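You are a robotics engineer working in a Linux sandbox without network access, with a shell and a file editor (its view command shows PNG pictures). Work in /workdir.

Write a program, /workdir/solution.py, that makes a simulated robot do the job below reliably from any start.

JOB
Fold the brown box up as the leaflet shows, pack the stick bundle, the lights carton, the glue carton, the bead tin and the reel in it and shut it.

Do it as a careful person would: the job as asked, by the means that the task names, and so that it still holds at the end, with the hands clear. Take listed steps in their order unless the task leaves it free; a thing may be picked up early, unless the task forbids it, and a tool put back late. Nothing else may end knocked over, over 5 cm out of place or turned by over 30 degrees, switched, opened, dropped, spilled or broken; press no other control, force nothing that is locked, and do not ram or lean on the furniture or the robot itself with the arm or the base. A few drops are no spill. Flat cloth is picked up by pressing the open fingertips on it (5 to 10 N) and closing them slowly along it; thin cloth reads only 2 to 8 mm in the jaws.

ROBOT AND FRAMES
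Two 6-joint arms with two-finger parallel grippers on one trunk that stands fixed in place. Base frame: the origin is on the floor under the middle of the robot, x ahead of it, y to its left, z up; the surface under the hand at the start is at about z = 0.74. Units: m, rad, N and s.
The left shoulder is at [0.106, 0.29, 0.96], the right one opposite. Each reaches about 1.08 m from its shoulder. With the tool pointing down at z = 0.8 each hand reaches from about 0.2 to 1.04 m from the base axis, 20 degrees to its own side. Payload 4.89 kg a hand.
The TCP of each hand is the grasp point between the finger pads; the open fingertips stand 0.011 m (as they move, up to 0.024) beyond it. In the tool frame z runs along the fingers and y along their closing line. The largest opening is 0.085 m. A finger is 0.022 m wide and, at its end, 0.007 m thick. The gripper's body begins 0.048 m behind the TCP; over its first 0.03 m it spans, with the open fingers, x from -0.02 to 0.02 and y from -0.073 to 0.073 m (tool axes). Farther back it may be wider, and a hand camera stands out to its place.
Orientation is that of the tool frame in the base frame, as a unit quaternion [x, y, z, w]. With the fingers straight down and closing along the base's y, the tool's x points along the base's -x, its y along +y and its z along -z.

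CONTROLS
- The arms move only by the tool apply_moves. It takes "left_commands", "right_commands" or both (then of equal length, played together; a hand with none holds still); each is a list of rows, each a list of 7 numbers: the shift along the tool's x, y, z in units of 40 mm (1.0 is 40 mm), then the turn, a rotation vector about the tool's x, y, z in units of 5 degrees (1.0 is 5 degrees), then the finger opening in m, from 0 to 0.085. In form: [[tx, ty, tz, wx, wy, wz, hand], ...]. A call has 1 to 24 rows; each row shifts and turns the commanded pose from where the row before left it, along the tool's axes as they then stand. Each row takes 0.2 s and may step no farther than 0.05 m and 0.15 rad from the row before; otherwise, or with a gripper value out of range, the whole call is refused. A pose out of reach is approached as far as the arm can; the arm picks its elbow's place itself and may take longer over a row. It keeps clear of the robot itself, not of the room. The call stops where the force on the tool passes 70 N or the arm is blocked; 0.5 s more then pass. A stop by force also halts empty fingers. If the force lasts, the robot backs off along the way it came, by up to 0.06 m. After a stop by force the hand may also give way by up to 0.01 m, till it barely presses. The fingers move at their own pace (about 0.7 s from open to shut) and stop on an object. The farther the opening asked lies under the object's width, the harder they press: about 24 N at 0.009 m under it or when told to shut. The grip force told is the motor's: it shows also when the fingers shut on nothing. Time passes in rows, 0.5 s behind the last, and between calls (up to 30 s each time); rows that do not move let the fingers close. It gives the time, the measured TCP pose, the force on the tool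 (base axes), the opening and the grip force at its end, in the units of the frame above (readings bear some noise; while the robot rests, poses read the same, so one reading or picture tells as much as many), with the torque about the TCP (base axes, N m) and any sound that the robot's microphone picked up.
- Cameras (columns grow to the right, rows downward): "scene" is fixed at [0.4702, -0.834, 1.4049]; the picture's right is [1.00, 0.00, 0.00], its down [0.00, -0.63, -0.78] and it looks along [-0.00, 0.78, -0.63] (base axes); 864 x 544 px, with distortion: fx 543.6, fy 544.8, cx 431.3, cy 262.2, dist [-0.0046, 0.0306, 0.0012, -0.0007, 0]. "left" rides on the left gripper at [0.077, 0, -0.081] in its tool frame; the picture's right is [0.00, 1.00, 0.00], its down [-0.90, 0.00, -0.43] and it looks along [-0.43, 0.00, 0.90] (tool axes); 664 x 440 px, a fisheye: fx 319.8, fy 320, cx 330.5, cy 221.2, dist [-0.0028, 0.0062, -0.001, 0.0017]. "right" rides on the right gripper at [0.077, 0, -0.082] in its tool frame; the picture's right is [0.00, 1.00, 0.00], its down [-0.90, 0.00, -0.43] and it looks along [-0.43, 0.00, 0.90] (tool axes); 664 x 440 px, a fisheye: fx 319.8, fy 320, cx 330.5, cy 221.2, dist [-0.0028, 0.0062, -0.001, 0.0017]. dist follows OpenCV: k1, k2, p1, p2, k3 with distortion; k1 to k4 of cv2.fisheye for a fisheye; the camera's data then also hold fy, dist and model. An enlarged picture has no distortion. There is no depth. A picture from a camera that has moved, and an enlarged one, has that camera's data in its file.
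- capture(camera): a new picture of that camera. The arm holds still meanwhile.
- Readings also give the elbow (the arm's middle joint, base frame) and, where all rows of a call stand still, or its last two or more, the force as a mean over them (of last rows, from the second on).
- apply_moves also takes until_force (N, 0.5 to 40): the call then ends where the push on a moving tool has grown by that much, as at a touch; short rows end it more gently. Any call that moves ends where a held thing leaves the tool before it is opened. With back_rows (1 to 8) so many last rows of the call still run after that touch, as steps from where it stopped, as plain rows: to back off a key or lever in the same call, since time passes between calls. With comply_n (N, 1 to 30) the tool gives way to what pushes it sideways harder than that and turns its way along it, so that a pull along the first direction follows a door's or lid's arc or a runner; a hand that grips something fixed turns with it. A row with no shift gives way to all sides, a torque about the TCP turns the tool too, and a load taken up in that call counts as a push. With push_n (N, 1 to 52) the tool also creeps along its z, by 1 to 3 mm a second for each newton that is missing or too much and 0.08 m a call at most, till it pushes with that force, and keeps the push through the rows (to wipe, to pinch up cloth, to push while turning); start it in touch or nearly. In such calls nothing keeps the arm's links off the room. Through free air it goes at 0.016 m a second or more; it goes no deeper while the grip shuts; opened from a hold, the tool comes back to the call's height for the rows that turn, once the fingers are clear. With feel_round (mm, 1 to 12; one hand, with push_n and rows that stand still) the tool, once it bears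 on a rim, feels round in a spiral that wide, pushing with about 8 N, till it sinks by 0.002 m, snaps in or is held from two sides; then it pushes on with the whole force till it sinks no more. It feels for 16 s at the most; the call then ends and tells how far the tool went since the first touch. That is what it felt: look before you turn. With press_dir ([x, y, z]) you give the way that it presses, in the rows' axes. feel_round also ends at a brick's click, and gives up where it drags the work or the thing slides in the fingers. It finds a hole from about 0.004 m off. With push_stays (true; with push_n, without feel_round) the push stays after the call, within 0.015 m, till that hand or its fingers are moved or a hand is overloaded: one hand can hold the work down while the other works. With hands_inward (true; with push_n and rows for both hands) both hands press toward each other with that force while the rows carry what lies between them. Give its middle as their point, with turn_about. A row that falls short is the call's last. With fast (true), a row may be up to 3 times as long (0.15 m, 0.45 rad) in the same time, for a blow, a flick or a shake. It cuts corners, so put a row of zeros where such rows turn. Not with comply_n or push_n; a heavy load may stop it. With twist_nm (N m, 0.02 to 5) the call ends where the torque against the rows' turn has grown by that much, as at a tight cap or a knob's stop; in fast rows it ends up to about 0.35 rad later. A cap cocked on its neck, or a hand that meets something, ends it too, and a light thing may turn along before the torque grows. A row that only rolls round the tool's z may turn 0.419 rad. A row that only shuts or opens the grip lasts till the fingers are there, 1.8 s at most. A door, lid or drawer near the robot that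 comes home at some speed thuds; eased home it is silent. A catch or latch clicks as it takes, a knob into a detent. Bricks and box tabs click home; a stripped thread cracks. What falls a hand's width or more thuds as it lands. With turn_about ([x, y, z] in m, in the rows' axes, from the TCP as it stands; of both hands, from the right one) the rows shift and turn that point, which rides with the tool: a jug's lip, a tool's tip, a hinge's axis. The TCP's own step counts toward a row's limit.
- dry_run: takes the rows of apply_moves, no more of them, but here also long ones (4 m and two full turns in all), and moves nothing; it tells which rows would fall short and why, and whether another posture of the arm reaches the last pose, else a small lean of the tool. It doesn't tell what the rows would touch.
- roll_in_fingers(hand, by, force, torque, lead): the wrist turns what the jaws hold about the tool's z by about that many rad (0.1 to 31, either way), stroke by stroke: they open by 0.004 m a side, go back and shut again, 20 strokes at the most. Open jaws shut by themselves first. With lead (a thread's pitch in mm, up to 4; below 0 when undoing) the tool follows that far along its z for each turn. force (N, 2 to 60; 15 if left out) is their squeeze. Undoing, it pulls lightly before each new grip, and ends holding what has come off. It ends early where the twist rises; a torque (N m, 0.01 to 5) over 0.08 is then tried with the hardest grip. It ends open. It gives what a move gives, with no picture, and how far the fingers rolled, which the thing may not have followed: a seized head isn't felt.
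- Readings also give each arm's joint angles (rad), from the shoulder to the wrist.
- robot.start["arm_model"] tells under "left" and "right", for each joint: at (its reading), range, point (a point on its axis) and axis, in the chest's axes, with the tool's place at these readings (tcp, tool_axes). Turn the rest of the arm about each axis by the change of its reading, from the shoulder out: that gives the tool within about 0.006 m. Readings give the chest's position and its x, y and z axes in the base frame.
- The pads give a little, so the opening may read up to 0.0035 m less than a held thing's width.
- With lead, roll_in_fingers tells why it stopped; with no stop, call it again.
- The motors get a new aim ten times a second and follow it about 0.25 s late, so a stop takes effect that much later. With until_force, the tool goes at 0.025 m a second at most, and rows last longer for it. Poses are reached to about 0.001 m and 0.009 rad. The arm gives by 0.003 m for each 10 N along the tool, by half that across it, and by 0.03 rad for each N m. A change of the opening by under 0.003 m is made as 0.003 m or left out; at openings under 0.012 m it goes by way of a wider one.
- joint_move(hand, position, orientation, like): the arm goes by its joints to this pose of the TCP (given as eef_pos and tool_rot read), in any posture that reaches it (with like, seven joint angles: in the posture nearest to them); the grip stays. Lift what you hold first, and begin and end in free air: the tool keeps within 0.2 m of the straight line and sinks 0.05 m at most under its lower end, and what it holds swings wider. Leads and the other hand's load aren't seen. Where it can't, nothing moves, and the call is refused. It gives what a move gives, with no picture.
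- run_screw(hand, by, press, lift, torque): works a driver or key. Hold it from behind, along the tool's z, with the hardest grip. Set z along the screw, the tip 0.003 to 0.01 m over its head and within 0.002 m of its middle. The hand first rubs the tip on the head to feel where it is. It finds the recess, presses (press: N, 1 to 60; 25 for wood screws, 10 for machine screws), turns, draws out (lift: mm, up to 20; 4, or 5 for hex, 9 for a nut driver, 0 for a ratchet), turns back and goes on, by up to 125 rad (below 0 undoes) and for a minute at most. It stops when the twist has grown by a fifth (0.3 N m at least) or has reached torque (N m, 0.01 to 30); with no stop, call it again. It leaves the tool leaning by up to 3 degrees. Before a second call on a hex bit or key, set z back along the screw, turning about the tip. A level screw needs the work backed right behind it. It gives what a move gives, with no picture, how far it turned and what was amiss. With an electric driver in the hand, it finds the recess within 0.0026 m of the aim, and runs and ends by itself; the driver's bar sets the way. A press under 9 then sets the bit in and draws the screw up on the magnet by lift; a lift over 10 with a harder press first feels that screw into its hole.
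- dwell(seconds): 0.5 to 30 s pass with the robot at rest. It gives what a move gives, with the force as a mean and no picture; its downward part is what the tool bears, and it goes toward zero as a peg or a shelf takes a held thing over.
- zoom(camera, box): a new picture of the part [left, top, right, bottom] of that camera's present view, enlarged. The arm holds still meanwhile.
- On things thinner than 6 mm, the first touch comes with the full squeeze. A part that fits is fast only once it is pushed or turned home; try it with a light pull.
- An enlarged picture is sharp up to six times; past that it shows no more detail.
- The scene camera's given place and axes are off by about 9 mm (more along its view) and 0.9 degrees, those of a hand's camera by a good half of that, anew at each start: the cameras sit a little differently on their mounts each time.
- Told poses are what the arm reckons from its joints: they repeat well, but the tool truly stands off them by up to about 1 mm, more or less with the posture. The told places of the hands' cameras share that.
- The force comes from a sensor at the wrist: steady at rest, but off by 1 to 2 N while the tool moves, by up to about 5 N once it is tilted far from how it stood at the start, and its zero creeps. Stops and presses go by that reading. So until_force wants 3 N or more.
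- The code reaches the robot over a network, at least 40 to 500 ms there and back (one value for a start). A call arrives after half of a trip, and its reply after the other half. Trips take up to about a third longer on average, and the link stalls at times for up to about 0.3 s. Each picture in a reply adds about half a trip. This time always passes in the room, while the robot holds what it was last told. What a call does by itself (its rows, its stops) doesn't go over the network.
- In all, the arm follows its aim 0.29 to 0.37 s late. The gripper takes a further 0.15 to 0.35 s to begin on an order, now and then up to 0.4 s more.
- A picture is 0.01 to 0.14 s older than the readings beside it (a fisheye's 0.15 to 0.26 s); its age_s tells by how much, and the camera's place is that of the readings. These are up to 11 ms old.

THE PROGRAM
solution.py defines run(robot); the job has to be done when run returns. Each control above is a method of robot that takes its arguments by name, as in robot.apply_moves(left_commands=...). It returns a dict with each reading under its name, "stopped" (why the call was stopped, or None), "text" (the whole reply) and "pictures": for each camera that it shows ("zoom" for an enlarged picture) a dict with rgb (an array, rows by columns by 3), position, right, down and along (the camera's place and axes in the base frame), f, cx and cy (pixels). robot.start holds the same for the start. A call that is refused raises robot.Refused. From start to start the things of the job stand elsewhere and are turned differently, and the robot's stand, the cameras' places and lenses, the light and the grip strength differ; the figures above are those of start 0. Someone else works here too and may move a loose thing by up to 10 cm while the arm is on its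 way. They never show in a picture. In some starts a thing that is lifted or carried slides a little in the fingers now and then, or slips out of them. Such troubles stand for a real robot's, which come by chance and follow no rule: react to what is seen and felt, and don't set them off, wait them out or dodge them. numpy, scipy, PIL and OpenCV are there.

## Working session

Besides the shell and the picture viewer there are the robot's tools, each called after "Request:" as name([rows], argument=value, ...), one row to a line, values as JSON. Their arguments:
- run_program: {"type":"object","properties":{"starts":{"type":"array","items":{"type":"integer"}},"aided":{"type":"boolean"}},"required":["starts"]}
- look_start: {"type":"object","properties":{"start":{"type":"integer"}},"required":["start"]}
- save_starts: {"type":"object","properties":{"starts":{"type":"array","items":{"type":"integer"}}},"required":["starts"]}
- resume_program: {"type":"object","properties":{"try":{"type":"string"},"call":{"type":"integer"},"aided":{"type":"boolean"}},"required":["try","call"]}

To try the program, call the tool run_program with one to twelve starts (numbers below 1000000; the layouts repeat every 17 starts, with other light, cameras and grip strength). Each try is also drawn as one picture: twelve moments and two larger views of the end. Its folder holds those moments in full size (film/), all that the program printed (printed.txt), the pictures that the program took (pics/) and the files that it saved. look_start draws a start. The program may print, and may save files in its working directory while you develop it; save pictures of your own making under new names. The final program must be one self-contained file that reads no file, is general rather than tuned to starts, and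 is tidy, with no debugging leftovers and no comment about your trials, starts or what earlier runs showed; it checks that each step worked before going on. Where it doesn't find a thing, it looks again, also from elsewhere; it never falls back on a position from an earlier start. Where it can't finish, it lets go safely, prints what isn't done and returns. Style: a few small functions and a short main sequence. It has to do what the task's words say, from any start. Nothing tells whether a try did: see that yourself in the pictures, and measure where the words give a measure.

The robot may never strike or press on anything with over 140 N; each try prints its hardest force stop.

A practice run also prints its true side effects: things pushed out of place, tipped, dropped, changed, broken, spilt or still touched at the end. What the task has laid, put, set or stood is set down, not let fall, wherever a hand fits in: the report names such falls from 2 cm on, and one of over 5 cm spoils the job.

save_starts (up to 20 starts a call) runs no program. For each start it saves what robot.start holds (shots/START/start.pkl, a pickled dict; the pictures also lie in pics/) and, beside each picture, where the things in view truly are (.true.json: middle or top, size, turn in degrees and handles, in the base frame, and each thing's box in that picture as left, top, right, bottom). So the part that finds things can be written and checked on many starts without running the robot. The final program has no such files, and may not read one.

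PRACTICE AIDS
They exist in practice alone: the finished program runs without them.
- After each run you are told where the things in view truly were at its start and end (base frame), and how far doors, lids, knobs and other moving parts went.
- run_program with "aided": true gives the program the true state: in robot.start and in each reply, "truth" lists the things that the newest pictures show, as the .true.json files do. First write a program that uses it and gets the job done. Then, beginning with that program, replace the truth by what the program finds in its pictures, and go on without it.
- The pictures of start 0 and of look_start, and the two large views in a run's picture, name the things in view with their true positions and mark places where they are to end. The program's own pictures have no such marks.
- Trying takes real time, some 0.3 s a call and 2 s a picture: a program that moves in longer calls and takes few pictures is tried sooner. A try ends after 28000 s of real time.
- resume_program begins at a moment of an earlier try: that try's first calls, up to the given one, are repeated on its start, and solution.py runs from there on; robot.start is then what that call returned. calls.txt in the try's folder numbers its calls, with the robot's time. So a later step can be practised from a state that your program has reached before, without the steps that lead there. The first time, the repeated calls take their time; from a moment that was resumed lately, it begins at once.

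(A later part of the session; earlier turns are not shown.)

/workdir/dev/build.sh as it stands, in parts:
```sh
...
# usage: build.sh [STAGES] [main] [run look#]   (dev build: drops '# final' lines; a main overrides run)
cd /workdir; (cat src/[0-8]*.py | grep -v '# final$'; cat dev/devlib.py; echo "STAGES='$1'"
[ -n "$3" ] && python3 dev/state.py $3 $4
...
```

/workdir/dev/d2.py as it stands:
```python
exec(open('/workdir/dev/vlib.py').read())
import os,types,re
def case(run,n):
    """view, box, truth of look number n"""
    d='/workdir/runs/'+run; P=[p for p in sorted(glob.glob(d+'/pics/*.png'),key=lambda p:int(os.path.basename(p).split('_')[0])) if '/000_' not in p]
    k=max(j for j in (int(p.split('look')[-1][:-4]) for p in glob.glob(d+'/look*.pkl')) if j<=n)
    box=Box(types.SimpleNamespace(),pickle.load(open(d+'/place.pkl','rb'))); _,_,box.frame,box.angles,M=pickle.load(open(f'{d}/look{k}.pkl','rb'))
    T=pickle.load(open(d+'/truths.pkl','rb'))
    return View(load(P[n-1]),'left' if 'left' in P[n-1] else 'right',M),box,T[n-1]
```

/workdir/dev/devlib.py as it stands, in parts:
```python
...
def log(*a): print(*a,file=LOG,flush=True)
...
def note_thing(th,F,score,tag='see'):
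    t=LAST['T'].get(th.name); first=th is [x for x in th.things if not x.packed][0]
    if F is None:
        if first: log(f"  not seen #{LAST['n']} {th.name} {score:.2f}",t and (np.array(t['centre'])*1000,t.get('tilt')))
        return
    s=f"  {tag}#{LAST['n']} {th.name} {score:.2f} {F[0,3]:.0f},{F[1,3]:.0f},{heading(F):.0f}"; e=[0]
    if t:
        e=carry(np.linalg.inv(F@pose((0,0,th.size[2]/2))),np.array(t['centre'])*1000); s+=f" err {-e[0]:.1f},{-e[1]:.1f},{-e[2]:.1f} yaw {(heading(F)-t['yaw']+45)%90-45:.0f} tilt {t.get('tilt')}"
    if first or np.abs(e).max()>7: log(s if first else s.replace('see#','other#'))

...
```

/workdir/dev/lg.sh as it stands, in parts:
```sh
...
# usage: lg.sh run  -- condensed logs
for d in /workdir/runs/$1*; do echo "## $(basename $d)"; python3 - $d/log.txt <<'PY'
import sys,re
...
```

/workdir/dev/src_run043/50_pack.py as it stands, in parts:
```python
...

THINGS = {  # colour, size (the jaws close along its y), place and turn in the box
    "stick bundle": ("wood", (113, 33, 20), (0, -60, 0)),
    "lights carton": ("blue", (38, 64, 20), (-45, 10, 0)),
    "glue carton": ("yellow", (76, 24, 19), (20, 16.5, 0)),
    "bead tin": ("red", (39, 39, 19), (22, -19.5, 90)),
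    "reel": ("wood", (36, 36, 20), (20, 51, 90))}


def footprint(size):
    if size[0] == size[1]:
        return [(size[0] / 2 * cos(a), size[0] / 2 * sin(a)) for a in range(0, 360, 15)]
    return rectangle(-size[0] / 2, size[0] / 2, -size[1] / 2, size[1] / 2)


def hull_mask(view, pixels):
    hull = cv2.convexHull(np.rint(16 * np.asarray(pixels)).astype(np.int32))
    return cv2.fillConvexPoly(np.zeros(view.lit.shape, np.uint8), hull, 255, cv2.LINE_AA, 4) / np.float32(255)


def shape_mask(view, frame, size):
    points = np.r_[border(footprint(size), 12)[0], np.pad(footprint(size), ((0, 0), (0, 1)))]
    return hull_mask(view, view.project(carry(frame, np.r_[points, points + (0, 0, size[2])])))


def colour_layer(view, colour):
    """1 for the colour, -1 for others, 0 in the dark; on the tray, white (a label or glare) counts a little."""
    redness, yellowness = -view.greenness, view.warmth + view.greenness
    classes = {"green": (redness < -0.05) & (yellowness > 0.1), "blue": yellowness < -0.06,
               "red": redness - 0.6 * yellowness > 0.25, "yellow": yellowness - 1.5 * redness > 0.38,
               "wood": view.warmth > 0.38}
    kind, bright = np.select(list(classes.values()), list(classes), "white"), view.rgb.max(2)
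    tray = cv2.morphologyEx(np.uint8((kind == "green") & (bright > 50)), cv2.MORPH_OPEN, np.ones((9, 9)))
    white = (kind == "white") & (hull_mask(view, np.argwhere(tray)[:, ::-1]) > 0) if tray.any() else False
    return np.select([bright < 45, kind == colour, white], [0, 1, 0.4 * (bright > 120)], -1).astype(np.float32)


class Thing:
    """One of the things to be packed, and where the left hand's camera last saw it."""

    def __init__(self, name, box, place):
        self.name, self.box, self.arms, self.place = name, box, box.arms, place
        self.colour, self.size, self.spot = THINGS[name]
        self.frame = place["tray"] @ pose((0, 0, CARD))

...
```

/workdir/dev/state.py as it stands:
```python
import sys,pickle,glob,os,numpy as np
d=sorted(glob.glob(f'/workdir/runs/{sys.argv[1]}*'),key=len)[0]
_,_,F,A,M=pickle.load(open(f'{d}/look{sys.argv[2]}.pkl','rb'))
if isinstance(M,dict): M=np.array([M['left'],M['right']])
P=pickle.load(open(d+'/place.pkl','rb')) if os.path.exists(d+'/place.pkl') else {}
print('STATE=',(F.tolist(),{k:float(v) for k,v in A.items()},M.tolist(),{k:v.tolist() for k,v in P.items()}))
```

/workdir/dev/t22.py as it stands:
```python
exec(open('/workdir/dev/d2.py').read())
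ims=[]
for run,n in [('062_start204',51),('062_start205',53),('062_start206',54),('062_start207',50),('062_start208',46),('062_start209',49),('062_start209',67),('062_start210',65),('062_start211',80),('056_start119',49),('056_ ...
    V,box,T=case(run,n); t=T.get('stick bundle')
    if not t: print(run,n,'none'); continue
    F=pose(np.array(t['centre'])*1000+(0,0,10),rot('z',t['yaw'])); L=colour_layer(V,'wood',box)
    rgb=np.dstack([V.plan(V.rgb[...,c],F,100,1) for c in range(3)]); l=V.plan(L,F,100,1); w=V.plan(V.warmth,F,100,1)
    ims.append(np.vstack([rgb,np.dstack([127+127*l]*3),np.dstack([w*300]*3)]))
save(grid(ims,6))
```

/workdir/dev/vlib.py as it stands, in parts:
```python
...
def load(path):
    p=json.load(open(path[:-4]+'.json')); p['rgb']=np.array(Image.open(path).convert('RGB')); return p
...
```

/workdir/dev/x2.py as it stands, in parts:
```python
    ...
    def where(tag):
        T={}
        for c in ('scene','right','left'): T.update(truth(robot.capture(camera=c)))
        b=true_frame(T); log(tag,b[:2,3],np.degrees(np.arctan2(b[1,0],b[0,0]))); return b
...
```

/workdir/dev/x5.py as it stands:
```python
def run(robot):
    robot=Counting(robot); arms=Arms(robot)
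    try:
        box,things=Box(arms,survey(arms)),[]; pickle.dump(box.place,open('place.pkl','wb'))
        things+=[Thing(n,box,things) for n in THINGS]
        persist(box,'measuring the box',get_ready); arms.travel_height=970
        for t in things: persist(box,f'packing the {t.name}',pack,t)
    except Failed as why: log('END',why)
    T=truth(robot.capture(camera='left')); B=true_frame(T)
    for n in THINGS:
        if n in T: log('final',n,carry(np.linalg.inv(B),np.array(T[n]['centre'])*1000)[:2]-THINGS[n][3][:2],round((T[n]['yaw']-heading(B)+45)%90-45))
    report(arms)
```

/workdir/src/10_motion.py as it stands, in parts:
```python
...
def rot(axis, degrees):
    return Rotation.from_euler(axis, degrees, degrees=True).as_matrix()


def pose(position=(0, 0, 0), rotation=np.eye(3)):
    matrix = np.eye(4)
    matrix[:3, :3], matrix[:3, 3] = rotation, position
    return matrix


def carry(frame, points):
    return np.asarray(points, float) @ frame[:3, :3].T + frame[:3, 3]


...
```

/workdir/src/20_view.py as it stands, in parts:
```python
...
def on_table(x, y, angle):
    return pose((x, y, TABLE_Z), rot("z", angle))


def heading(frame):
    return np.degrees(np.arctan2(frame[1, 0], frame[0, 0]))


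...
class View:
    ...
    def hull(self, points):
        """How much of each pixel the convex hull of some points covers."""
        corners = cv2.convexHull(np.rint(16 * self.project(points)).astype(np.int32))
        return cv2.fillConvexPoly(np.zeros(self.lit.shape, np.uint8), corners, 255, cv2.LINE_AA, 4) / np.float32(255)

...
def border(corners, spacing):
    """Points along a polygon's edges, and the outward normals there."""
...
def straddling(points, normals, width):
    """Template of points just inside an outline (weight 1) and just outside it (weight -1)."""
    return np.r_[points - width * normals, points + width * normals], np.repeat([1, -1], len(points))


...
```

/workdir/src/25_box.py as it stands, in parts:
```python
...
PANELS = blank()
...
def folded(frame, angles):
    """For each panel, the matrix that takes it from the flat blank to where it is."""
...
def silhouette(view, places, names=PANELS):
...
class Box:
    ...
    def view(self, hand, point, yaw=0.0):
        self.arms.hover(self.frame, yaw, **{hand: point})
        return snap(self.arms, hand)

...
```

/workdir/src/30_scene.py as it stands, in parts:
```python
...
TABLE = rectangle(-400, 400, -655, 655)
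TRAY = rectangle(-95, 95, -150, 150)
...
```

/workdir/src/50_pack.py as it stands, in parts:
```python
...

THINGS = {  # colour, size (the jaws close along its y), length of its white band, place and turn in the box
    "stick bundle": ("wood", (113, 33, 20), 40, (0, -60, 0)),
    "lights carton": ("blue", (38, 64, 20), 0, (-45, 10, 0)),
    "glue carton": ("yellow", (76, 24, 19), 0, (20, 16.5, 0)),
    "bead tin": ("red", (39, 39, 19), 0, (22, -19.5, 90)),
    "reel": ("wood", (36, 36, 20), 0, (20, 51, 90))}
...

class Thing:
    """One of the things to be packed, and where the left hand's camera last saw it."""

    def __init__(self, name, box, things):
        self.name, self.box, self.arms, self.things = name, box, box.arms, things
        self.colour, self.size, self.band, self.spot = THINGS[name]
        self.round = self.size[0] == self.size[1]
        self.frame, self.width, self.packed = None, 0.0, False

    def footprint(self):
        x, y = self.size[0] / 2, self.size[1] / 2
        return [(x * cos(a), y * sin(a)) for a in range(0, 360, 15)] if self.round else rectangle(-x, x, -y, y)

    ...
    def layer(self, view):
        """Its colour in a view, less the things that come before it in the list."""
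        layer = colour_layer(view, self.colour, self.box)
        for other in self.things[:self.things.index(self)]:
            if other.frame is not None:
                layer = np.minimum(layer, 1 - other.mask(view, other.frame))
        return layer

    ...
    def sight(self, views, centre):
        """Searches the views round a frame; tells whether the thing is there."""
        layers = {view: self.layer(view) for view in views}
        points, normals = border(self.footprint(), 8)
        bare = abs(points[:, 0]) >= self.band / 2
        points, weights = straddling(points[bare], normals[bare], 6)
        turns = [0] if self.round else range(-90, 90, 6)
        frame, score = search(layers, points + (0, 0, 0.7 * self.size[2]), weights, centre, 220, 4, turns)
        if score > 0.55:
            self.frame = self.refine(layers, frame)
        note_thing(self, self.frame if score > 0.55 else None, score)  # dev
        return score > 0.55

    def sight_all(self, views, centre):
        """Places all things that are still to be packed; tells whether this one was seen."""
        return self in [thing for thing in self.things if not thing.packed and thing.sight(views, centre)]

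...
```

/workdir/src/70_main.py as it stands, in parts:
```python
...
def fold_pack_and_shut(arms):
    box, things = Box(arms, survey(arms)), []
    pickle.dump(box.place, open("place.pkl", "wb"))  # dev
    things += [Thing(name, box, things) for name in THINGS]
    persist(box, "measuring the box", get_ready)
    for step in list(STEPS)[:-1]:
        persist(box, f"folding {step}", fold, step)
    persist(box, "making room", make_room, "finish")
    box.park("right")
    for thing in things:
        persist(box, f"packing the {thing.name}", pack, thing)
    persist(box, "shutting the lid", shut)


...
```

View /workdir/dev/m.png

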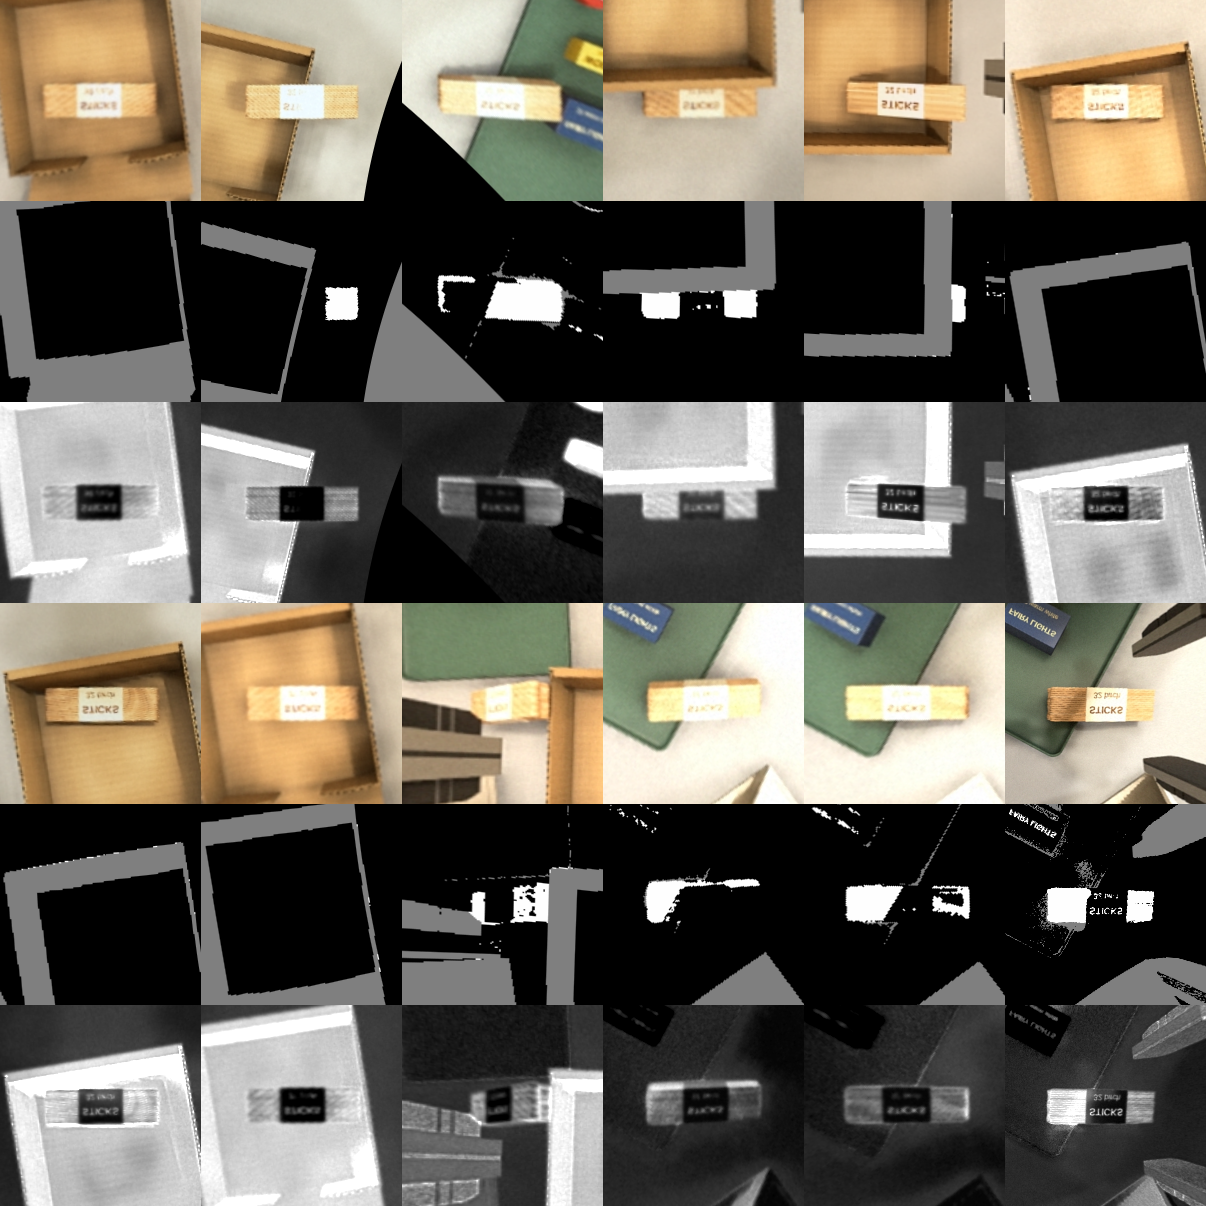

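```bash
cd /workdir && python3 - <<'EOF'
p='src/50_pack.py'; s=open(p).read()
a=s.index('THINGS = {'); b=s.index('class Thing:')
s=s[:a]+'''THINGS = {  # colour, size (the jaws close along its y), place and turn in the box
    "stick bundle": ("wood", (113, 33, 20), (0, -60, 0)),
    "lights carton": ("blue", (38, 64, 20), (-45, 10, 0)),
    "glue carton": ("yellow", (76, 24, 19), (20, 16.5, 0)),
    "bead tin": ("red", (39, 39, 19), (22, -19.5, 90)),
    "reel": ("wood", (36, 36, 20), (20, 51, 90))}
HOVER = pose((0, 0, -70))


def typical(layer, where, otherwise):
    return np.median(layer[where]) if where.any() else otherwise


def colour_layer(view, colour, box):
    """1 where a thing of that colour may lie, -1 where not, 0 where the picture cannot tell.

    What is warmer than the table, or paler than the tray or the card, is wood, or else a label or glare."""
    redness, yellowness, bright = -view.greenness, view.warmth + view.greenness, view.rgb.max(2)
    classes = {"blue": yellowness < -0.06, "red": redness - 0.6 * yellowness > 0.25,
               "green": (redness < -0.05) & (yellowness < 0.45), "yellow": yellowness - 1.5 * redness > 0.38}
    kind = np.select(list(classes.values()), list(classes), "plain")
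    plain, places = kind == "plain", folded(box.frame, box.angles)
    dim = (bright < 45) | plain & (bright < 0.45 * np.percentile(bright, 90))
    lid = silhouette(view, places, ["back", "lid", "flap", ("wing", 1), ("wing", -1)]) > 0
    walls = silhouette(view, places, list(PANELS)[1:]) > 0
    bottom = (silhouette(view, places, ["base"]) > 0) & ~walls
    tray, table = (view.hull(carry(box.place[name], border(np.array(outline) * part, 30)[0])) > 0
                   for name, outline, part in (("tray", TRAY, 0.9), ("table", TABLE, 0.97)))
    layer = np.where(kind == colour, 1.0, -1.0)
    paleness = np.clip((typical(view.warmth, bottom & plain, 0) - view.warmth - 0.1) / 0.1, -1, 1)
    if colour == "wood":
        stand = [(x, y, z) for y in range(-220, 221, 55) for x, z in ((-10, 0), (75, 140), (150, 270), (200, 0))]
        ground = typical(view.warmth, table & plain & ~dim & (view.warmth < 0.36), 0.2)
        layer[plain & (view.warmth > ground + 0.17)] = 1
        layer = np.select([lid, bottom & plain, walls & plain], [0, paleness, np.maximum(paleness, 0)], layer)
        layer[~table | (view.hull(carry(box.place["leaflet"], stand)) > 0)] = 0
    else:
        layer[bottom & plain & (paleness == 1)] = 0
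    layer[dim] = 0
    layer[tray & plain & ~walls & (bright > 1.5 * typical(bright, tray, 0))] = colour == "wood"
    return layer.astype(np.float32)


'''+s[b:]
s=s.replace("self.colour, self.size, self.band, self.spot = THINGS[name]","self.colour, self.size, self.spot = THINGS[name]")
s=s.replace('''        points, normals = border(self.footprint(), 8)
        bare = abs(points[:, 0]) >= self.band / 2
        points, weights = straddling(points[bare], normals[bare], 6)
''','''        points, weights = straddling(*border(self.footprint(), 8), 6)
''')
s=s.replace('"""Its colour in a view, less the things that come before it in the list."""','"""Its colour in a view, less the things that are easier to tell."""')
open(p,'w').write(s)
p='src/70_main.py'; s=open(p).read()
s=s.replace('''    things += [Thing(name, box, things) for name in THINGS]
''','''    listed = [Thing(name, box, things) for name in THINGS]
    things += sorted(listed, key=lambda thing: thing.colour == "wood")
''').replace("for thing in things:\n        persist","for thing in listed:\n        persist")
open(p,'w').write(s)
p='dev/devlib.py'; s=open(p).read()
s=s.replace("first=th is [x for x in th.things if not x.packed][0]","first=th is min([x for x in th.things if not x.packed],key=lambda x:list(THINGS).index(x.name))")
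open(p,'w').write(s)
p='dev/x5.py'; s=open(p).read()
s=s.replace("things+=[Thing(n,box,things) for n in THINGS]","listed=[Thing(n,box,things) for n in THINGS]; things+=sorted(listed,key=lambda t:t.colour=='wood')").replace("for t in things: persist","for t in listed: persist").replace("THINGS[n][3]","THINGS[n][2]")
open(p,'w').write(s)
EOF
cat > dev/t23.py <<'EOF'
# replays the logged sightings offline: usage t23.py run-glob...
exec(open('/workdir/dev/d2.py').read())
from multiprocessing import Pool
cv2.setNumThreads(1)
def note_thing(th,F,score,tag=''): th.score=score
def tf(t,th): return pose(np.array(t['centre'])*1000-(0,0,th.size[2]/2),rot('z',t['yaw']+90*(th.name[0]=='l')))
def job(a):
    run,n,name=a; V,box,T=case(run,n); views=[V]; high=V.told[2,3]>1040
    if high: W,_,T2=case(run,n-1); views=[W,V]; T={**T2,**T}
    things=[]; listed=[Thing(k,box,things) for k in THINGS]; things+=sorted(listed,key=lambda t:t.colour=='wood')
    ALL=pickle.load(open(f'/workdir/runs/{run}/truths.pkl','rb')); last={k:v for t in ALL[:n] for k,v in t.items()}
    k=list(THINGS).index(name); th=listed[k]
    for j,t in enumerate(listed):
        t.packed=j<k
        if t.name in last: t.frame=tf(last[t.name],t)
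    mid=np.mean([carry(v.told,(0,0,0)) for v in views],0); c=on_table(mid[0]+(70 if high else 0),mid[1],0)@pose((0,0,3)); G=th.frame; th.frame=None
    if G is None: return
    ok=th.sight_all(views,c); E=np.linalg.inv(G)@th.frame if ok else None
    inr=np.abs(G[:2,3]-c[:2,3]).max()<(215 if high else 110)
    return run,n,name,'high' if high else 'near',bool(inr),round(float(th.score),2),ok and (round(E[0,3]),round(E[1,3]),0 if th.round else round((heading(E)+90)%180-90)),round(G[2,3]-740)
J=[]
for g in sys.argv[1:]:
    for d in sorted(glob.glob('/workdir/runs/'+g+'*')):
        for l in open(d+'/log.txt'):
            m=re.match(r'\s+(?:see|not seen )#(\d+) (stick bundle|lights carton|glue carton|bead tin|reel)',l)
            if m: J.append((os.path.basename(d),int(m.group(1)),m.group(2)))
R=[r for r in Pool(6).map(job,J) if r]; pickle.dump(R,open('/workdir/dev/t23.pkl','wb'))
for name in THINGS:
    for h in ('high','near'):
        S=[r for r in R if r[2]==name and r[3]==h]; I=[r for r in S if r[4]]; O=[r for r in S if not r[4]]
        if not I: continue
        good=[r for r in I if r[6] and abs(r[6][0])<6 and abs(r[6][1])<5 and abs(r[6][2])<6]
        print(name,h,len(good),'/',len(I),np.percentile([r[5] for r in I],[0,10,50]),'| out',len(O),sorted([(r[5],r[0][4:],r[1]) for r in O if not r[6] or max(map(abs,r[6][:2]))>30])[-3:])
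        print('   ',' '.join(f"{r[0][9:]}#{r[1]}:{r[5]}{r[6] or ''}z{r[7]}".replace(' ','') for r in I if r not in good)[:900])
EOF
nproc; time python3 dev/t23.py 062 056 052; python3 dev/t22.py
```

```text
2
stick bundle high 29 / 47 [0.42 0.46 0.72] | out 34 [(0.48, 'start210', 67), (0.48, 'start210', 83), (0.49, 'start210', 78)]
    206#56:0.45z9 206#61:0.44z9 206#66:0.46z9 206#71:0.42z9 209#68:0.45z3 209#70:0.42z3 211#82:0.49z26 211#87:0.49z26 211#92:0.48z26 211#97:0.5z26 119#50:0.53z9 119#56:0.5z9 119#60:0.46z9 119#65:0.55z9 119#71:0.51z9 119#79:0.55z9 119#85:0.51z9 119#89:0.5z9
stick bundle near 27 / 27 [0.67 0.73 0.94] | out 40 [(0.49, 'start207', 63), (0.5, 'start204', 64), (0.52, 'start206', 67)]
    
lights carton high 16 / 16 [0.69 0.7  0.8 ] | out 0 []
    
lights carton near 13 / 16 [0.46 0.51 0.69] | out 0 []
    113#60:0.51z4 115#55:0.46z4 117#53:0.51z4
glue carton high 15 / 15 [0.8  0.82 0.88] | out 0 []
    
glue carton near 15 / 15 [0.56 0.73 0.9 ] | out 0 []
    
bead tin high 15 / 15 [0.65 0.71 0.77] | out 0 []
    
bead tin near 15 / 15 [0.58 0.63 0.73] | out 0 []
    
reel high 15 / 15 [0.63 0.91 0.95] | out 0 []
    
reel near 15 / 15 [0.91 0.91 0.97] | out 0 []
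    
real	1m25.601s
user	2m30.778s
sys	0m12.214s
```

View /workdir/dev/m.png

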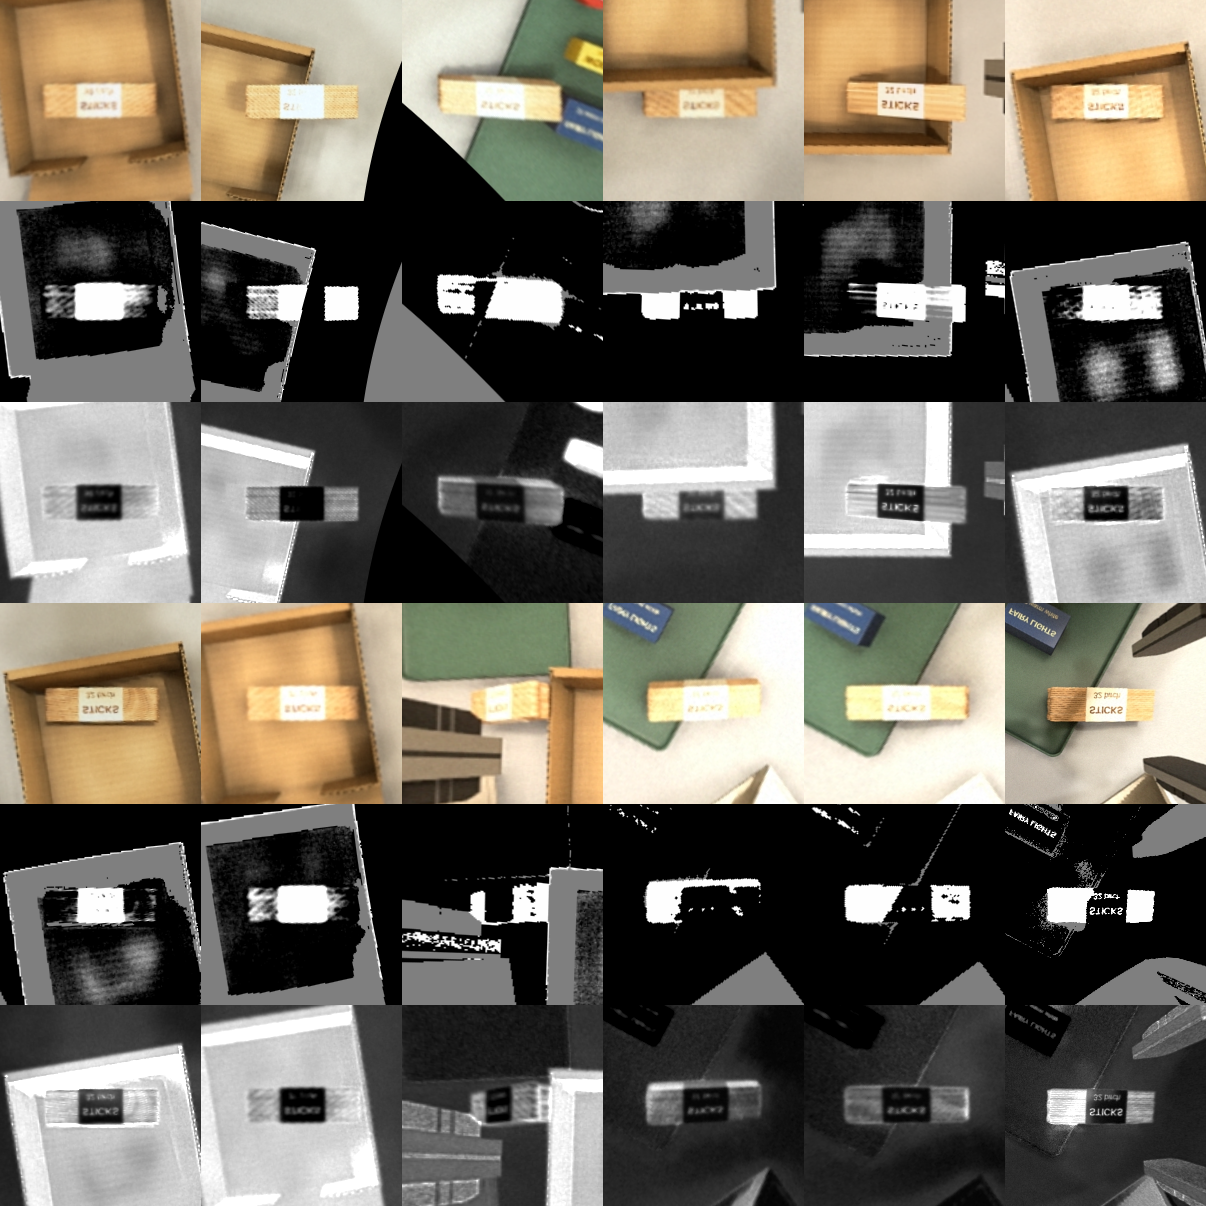

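```bash
cd /workdir; wc -l src/*.py; cat dev/final.sh; cat dev/build.sh; cat src/10_motion.py
```

```text
  219 src/10_motion.py
  103 src/20_view.py
  172 src/25_box.py
   58 src/30_scene.py
  159 src/35_room.py
  218 src/40_fold.py
  231 src/50_pack.py
   56 src/60_shut.py
   57 src/70_main.py
 1273 total
#!/bin/bash
# final build: strips the '# dev' lines
cd /workdir; cat src/[0-8]*.py | grep -v '# dev$' > solution.py; python3 -m py_compile solution.py && python3 -m pyflakes solution.py 2>/dev/null
wc -l solution.py; awk 'length>120' solution.py | wc -l
#!/bin/bash
# usage: build.sh [STAGES] [main] [run look#]   (dev build: drops '# final' lines; a main overrides run)
cd /workdir; (cat src/[0-8]*.py | grep -v '# final$'; cat dev/devlib.py; echo "STAGES='$1'"
[ -n "$3" ] && python3 dev/state.py $3 $4
[ -n "$2" ] && cat $2) > solution.py; python3 -m py_compile solution.py
from contextlib import suppress
from functools import partial

import cv2
import numpy as np
from scipy.optimize import least_squares, minimize
from scipy.spatial.transform import Rotation

HANDS = ("left", "right")
SIDES = {"left": 1, "right": -1}
DOWN = np.diag([-1.0, 1.0, -1.0])
TABLE_Z = 740.0


class Failed(Exception):
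    """A step that could not be done."""


class OutOfReach(Failed):
    """A move that an arm could not follow."""


# ---------------------------------------------------------------- poses (mm, degrees)

def sin(degrees):
    return np.sin(np.radians(degrees))


def cos(degrees):
    return np.cos(np.radians(degrees))


def rot(axis, degrees):
    return Rotation.from_euler(axis, degrees, degrees=True).as_matrix()


def pose(position=(0, 0, 0), rotation=np.eye(3)):
    matrix = np.eye(4)
    matrix[:3, :3], matrix[:3, 3] = rotation, position
    return matrix


def carry(frame, points):
    return np.asarray(points, float) @ frame[:3, :3].T + frame[:3, 3]


def tip_length(opening):
    """How far the fingertips stand beyond the TCP."""
    return np.sqrt(57.15 ** 2 - (opening / 2 - 5.6) ** 2) - 32.65


def tips(frame, point, rotation, opening, at=(0, 0, 0)):
    """Waypoint that puts `at` (tool axes, from midway between the fingertips) on a point of a frame."""
    tcp = np.asarray(point, float) - rotation @ (np.asarray(at, float) + [0, 0, tip_length(opening)])
    return frame @ pose(tcp, rotation), opening


def shifted(waypoint, by):
    return pose(by) @ waypoint[0], waypoint[1]


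def unit(vector):
    return vector / np.linalg.norm(vector, axis=-1, keepdims=True)


def leaned(about_x=0.0, about_y=0.0, yaw=0.0):
    return rot("x", about_x) @ rot("y", about_y) @ rot("z", yaw) @ DOWN


def from_base(hand, point):
    return (point - (60, 420 * SIDES[hand], 0)) * (1, 1, 0)


def within_reach(hand, frame, point, yaw=0.0, opening=0.0):
    """Waypoint with the fingers down, leaning only as far as the arm needs to reach it with ease."""
    away = frame[:3, :3].T @ from_base(hand, carry(frame, point))
    distance = np.linalg.norm(away)
    lean = np.clip((distance - np.clip(distance, 330, 760)) / 266, -0.36, 0.36)
    turn = Rotation.from_rotvec(np.cross(unit(away), (0, 0, 1)) * lean).as_matrix()
    return tips(frame, point, turn @ leaned(yaw=yaw), opening)


def posture(hand, matrix):
    """For TCP poses: the wrist's distance from the arm's base axis, the arm's stretch and its last joint's angle."""
    side = SIDES[hand]
    wrist = matrix[..., :3, 3] - 242 * matrix[..., :3, 2] - (60, 420 * side, 960)
    radius = np.hypot(wrist[..., 0], wrist[..., 1])
    heading = np.arctan2(wrist[..., 1], wrist[..., 0]) + side * np.arcsin(np.minimum(134 / radius, 1))
    across = np.stack([-np.sin(heading), np.cos(heading), 0 * heading], -1)
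    axis = unit(np.cross(across, matrix[..., :3, 2]))
    stretch = np.linalg.norm(wrist + 134 * side * across + 100 * axis, axis=-1)
    twist = np.arctan2((axis * matrix[..., :3, 1]).sum(-1), (axis * matrix[..., :3, 0]).sum(-1))
    return radius, stretch, np.degrees(twist)


def eased(hand, waypoint):
    """The waypoint, shifted level if the arm would be stretched out or come too near the other one."""
    other, point = HANDS[hand == "left"], waypoint[0][:3, 3]
    far, near = posture(hand, waypoint[0])[1] - 795, 335 - posture(other, waypoint[0])[0]
    return shifted(waypoint, max(near, 0) * unit(from_base(other, point)) - max(far, 0) * unit(from_base(hand, point)))


def climb(hand, waypoint, height):
    return [eased(hand, shifted(waypoint, (0, 0, part * max(0.0, height - waypoint[0][2, 3])))) for part in (0.5, 1)]


# ---------------------------------------------------------------- the arms

class Arms:
    """Turns lists of waypoints (TCP pose, opening) into rows and keeps the commanded poses."""

    def __init__(self, robot):
        self.robot = robot
        self.reading = robot.start
        self.aim = {h: (self.tcp(h), min(85.0, self.opening(h))) for h in HANDS}
        self.mounts = np.zeros((2, 6))
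        self.travel_height = 890.0
        self.reserve = 0.0
        self.carrying = self.clicked = False

    def tcp(self, hand):
        rotation = Rotation.from_quat(self.reading[hand + "_tool_rot"]).as_matrix()
        return pose(1000 * np.array(self.reading[hand + "_eef_pos"]), rotation)

    def opening(self, hand):
        return 1000 * self.reading[hand + "_width"]

    def force(self, hand):
        return np.array(self.reading[hand + "_force"])

    def wait(self, seconds):
        self.reading = self.robot.dwell(seconds=seconds)

    def go(self, step=40.0, touch=None, **paths):
        """Move through the waypoints, `step` mm a row. With `touch` (N), tell whether a touch ended it."""
        rows = self._spread({h: p if isinstance(p, list) else [p] for h, p in paths.items()}, step)
        options = {"until_force": touch} if touch else {}
        while rows:
            commands = {h + "_commands": self._commands(h, [r[h] for r in rows[:24]]) for h in rows[0]}
            self.reading = self.robot.apply_moves(**commands, **options)
            why = self.reading["stopped"]
            self.aim.update(rows[:24][-1])
            self.clicked |= "click" in self.reading["text"]
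            if "out of reach" in self.reading["text"]:
                log("REACH", [l for l in self.reading["text"].split("\n") if "out of reach" in l])  # dev
                self.aim = {h: (self.tcp(h), self.aim[h][1]) for h in HANDS}
                raise OutOfReach("a pose was out of the arm's reach")
            if not why:
                rows = rows[24:]
                continue
            log("STOP", why[:150])  # dev
            idle = dict(self.aim)
            self.aim = {h: (self.tcp(h), self.aim[h][1]) for h in HANDS}
            if touch and "as much as was asked" in why:
                return True
            if "left the tool" not in why or self.carrying:
                raise Failed("a move was stopped: " + why)
            rows = [{**idle, **r} for r in rows[int(why.split("row ")[1].split()[0]) - 1:]]
        return False

    def _spread(self, paths, step):
        rows, now = [], {h: self.aim[h] for h in paths}
        for k in range(max(map(len, paths.values()))):
            goal = {h: p[min(k, len(p) - 1)] for h, p in paths.items()}
            shift = {h: goal[h][0][:3, 3] - now[h][0][:3, 3] for h in paths}
            turn = {h: Rotation.from_matrix(now[h][0][:3, :3].T @ goal[h][0][:3, :3]) for h in paths}
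            count = 1 + int(max(max(np.linalg.norm(shift[h]) / step, turn[h].magnitude() / 0.14) for h in paths))
            for part in np.arange(1, count + 1) / count:
                rows.append({h: (pose(now[h][0][:3, 3] + part * shift[h],
                                      now[h][0][:3, :3] @ (turn[h] ** part).as_matrix()),
                                 now[h][1] + part * (goal[h][1] - now[h][1])) for h in paths})
            now = goal
        return rows

    def _commands(self, hand, waypoints):
        commands, before = [], self.aim[hand][0]
        for matrix, opening in waypoints:
            change, before = np.linalg.inv(before) @ matrix, matrix
            turn = Rotation.from_matrix(change[:3, :3]).as_rotvec(degrees=True)
            commands.append([*map(float, change[:3, 3] / 40), *map(float, turn / 5),
                             float(np.clip(opening, 0, 85)) / 1000])
        return commands

    def over(self, hand, waypoint, height):
        """Path that rises to a height, crosses over and comes down on a waypoint."""
        up, down = climb(hand, self.aim[hand], height), climb(hand, waypoint, height)[::-1]
        (start, opening), (goal, _) = up[-1], down[0]
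        half = Rotation.from_matrix(start[:3, :3].T @ goal[:3, :3]) ** 0.5
        middle = pose((start[:3, 3] + goal[:3, 3]) / 2, start[:3, :3] @ half.as_matrix())
        if abs(posture(hand, middle)[2] - (posture(hand, start)[2] + posture(hand, goal)[2]) / 2) > 90:
            middle = middle @ pose(rotation=rot("z", 180))
        return [*up, eased(hand, (middle, opening)), *down, waypoint]

    def glide(self, **paths):
        """Moves through free air and comes to rest; the pose then measured counts as the commanded one."""
        self.go(**{h: path + path[-1:] * 2 for h, path in paths.items()})
        self.aim.update({h: (self.tcp(h), self.aim[h][1]) for h in paths})

    def travel(self, **waypoints):
        self.glide(**{h: self.over(h, w, self.travel_height) for h, w in waypoints.items()})

    def hover(self, frame, yaw=0.0, **points):
        """Takes hands, fingers down, as near to points of a frame as the arms can get."""
        with suppress(OutOfReach):
            self.travel(**{h: eased(h, within_reach(h, frame, point, yaw)) for h, point in points.items()})

    def rise(self, hand):
        self.go(step=20, **{hand: climb(hand, self.aim[hand], self.travel_height)})

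    def let_go(self):
        """Sets down what is carried, opens fingers that grip and lifts the hands clear."""
        if self.carrying:
            self.carrying = False
            self.go(touch=4, left=shifted(self.aim["left"], (0, 0, TABLE_Z + 26 - self.aim["left"][0][2, 3])))
        for hand in HANDS:
            if self.opening(hand) > self.aim[hand][1] + 2:
                self.go(**{hand: [(self.aim[hand][0], self.opening(hand) + 12)] * 3})
        for hand in HANDS:
            self.rise(hand)
```

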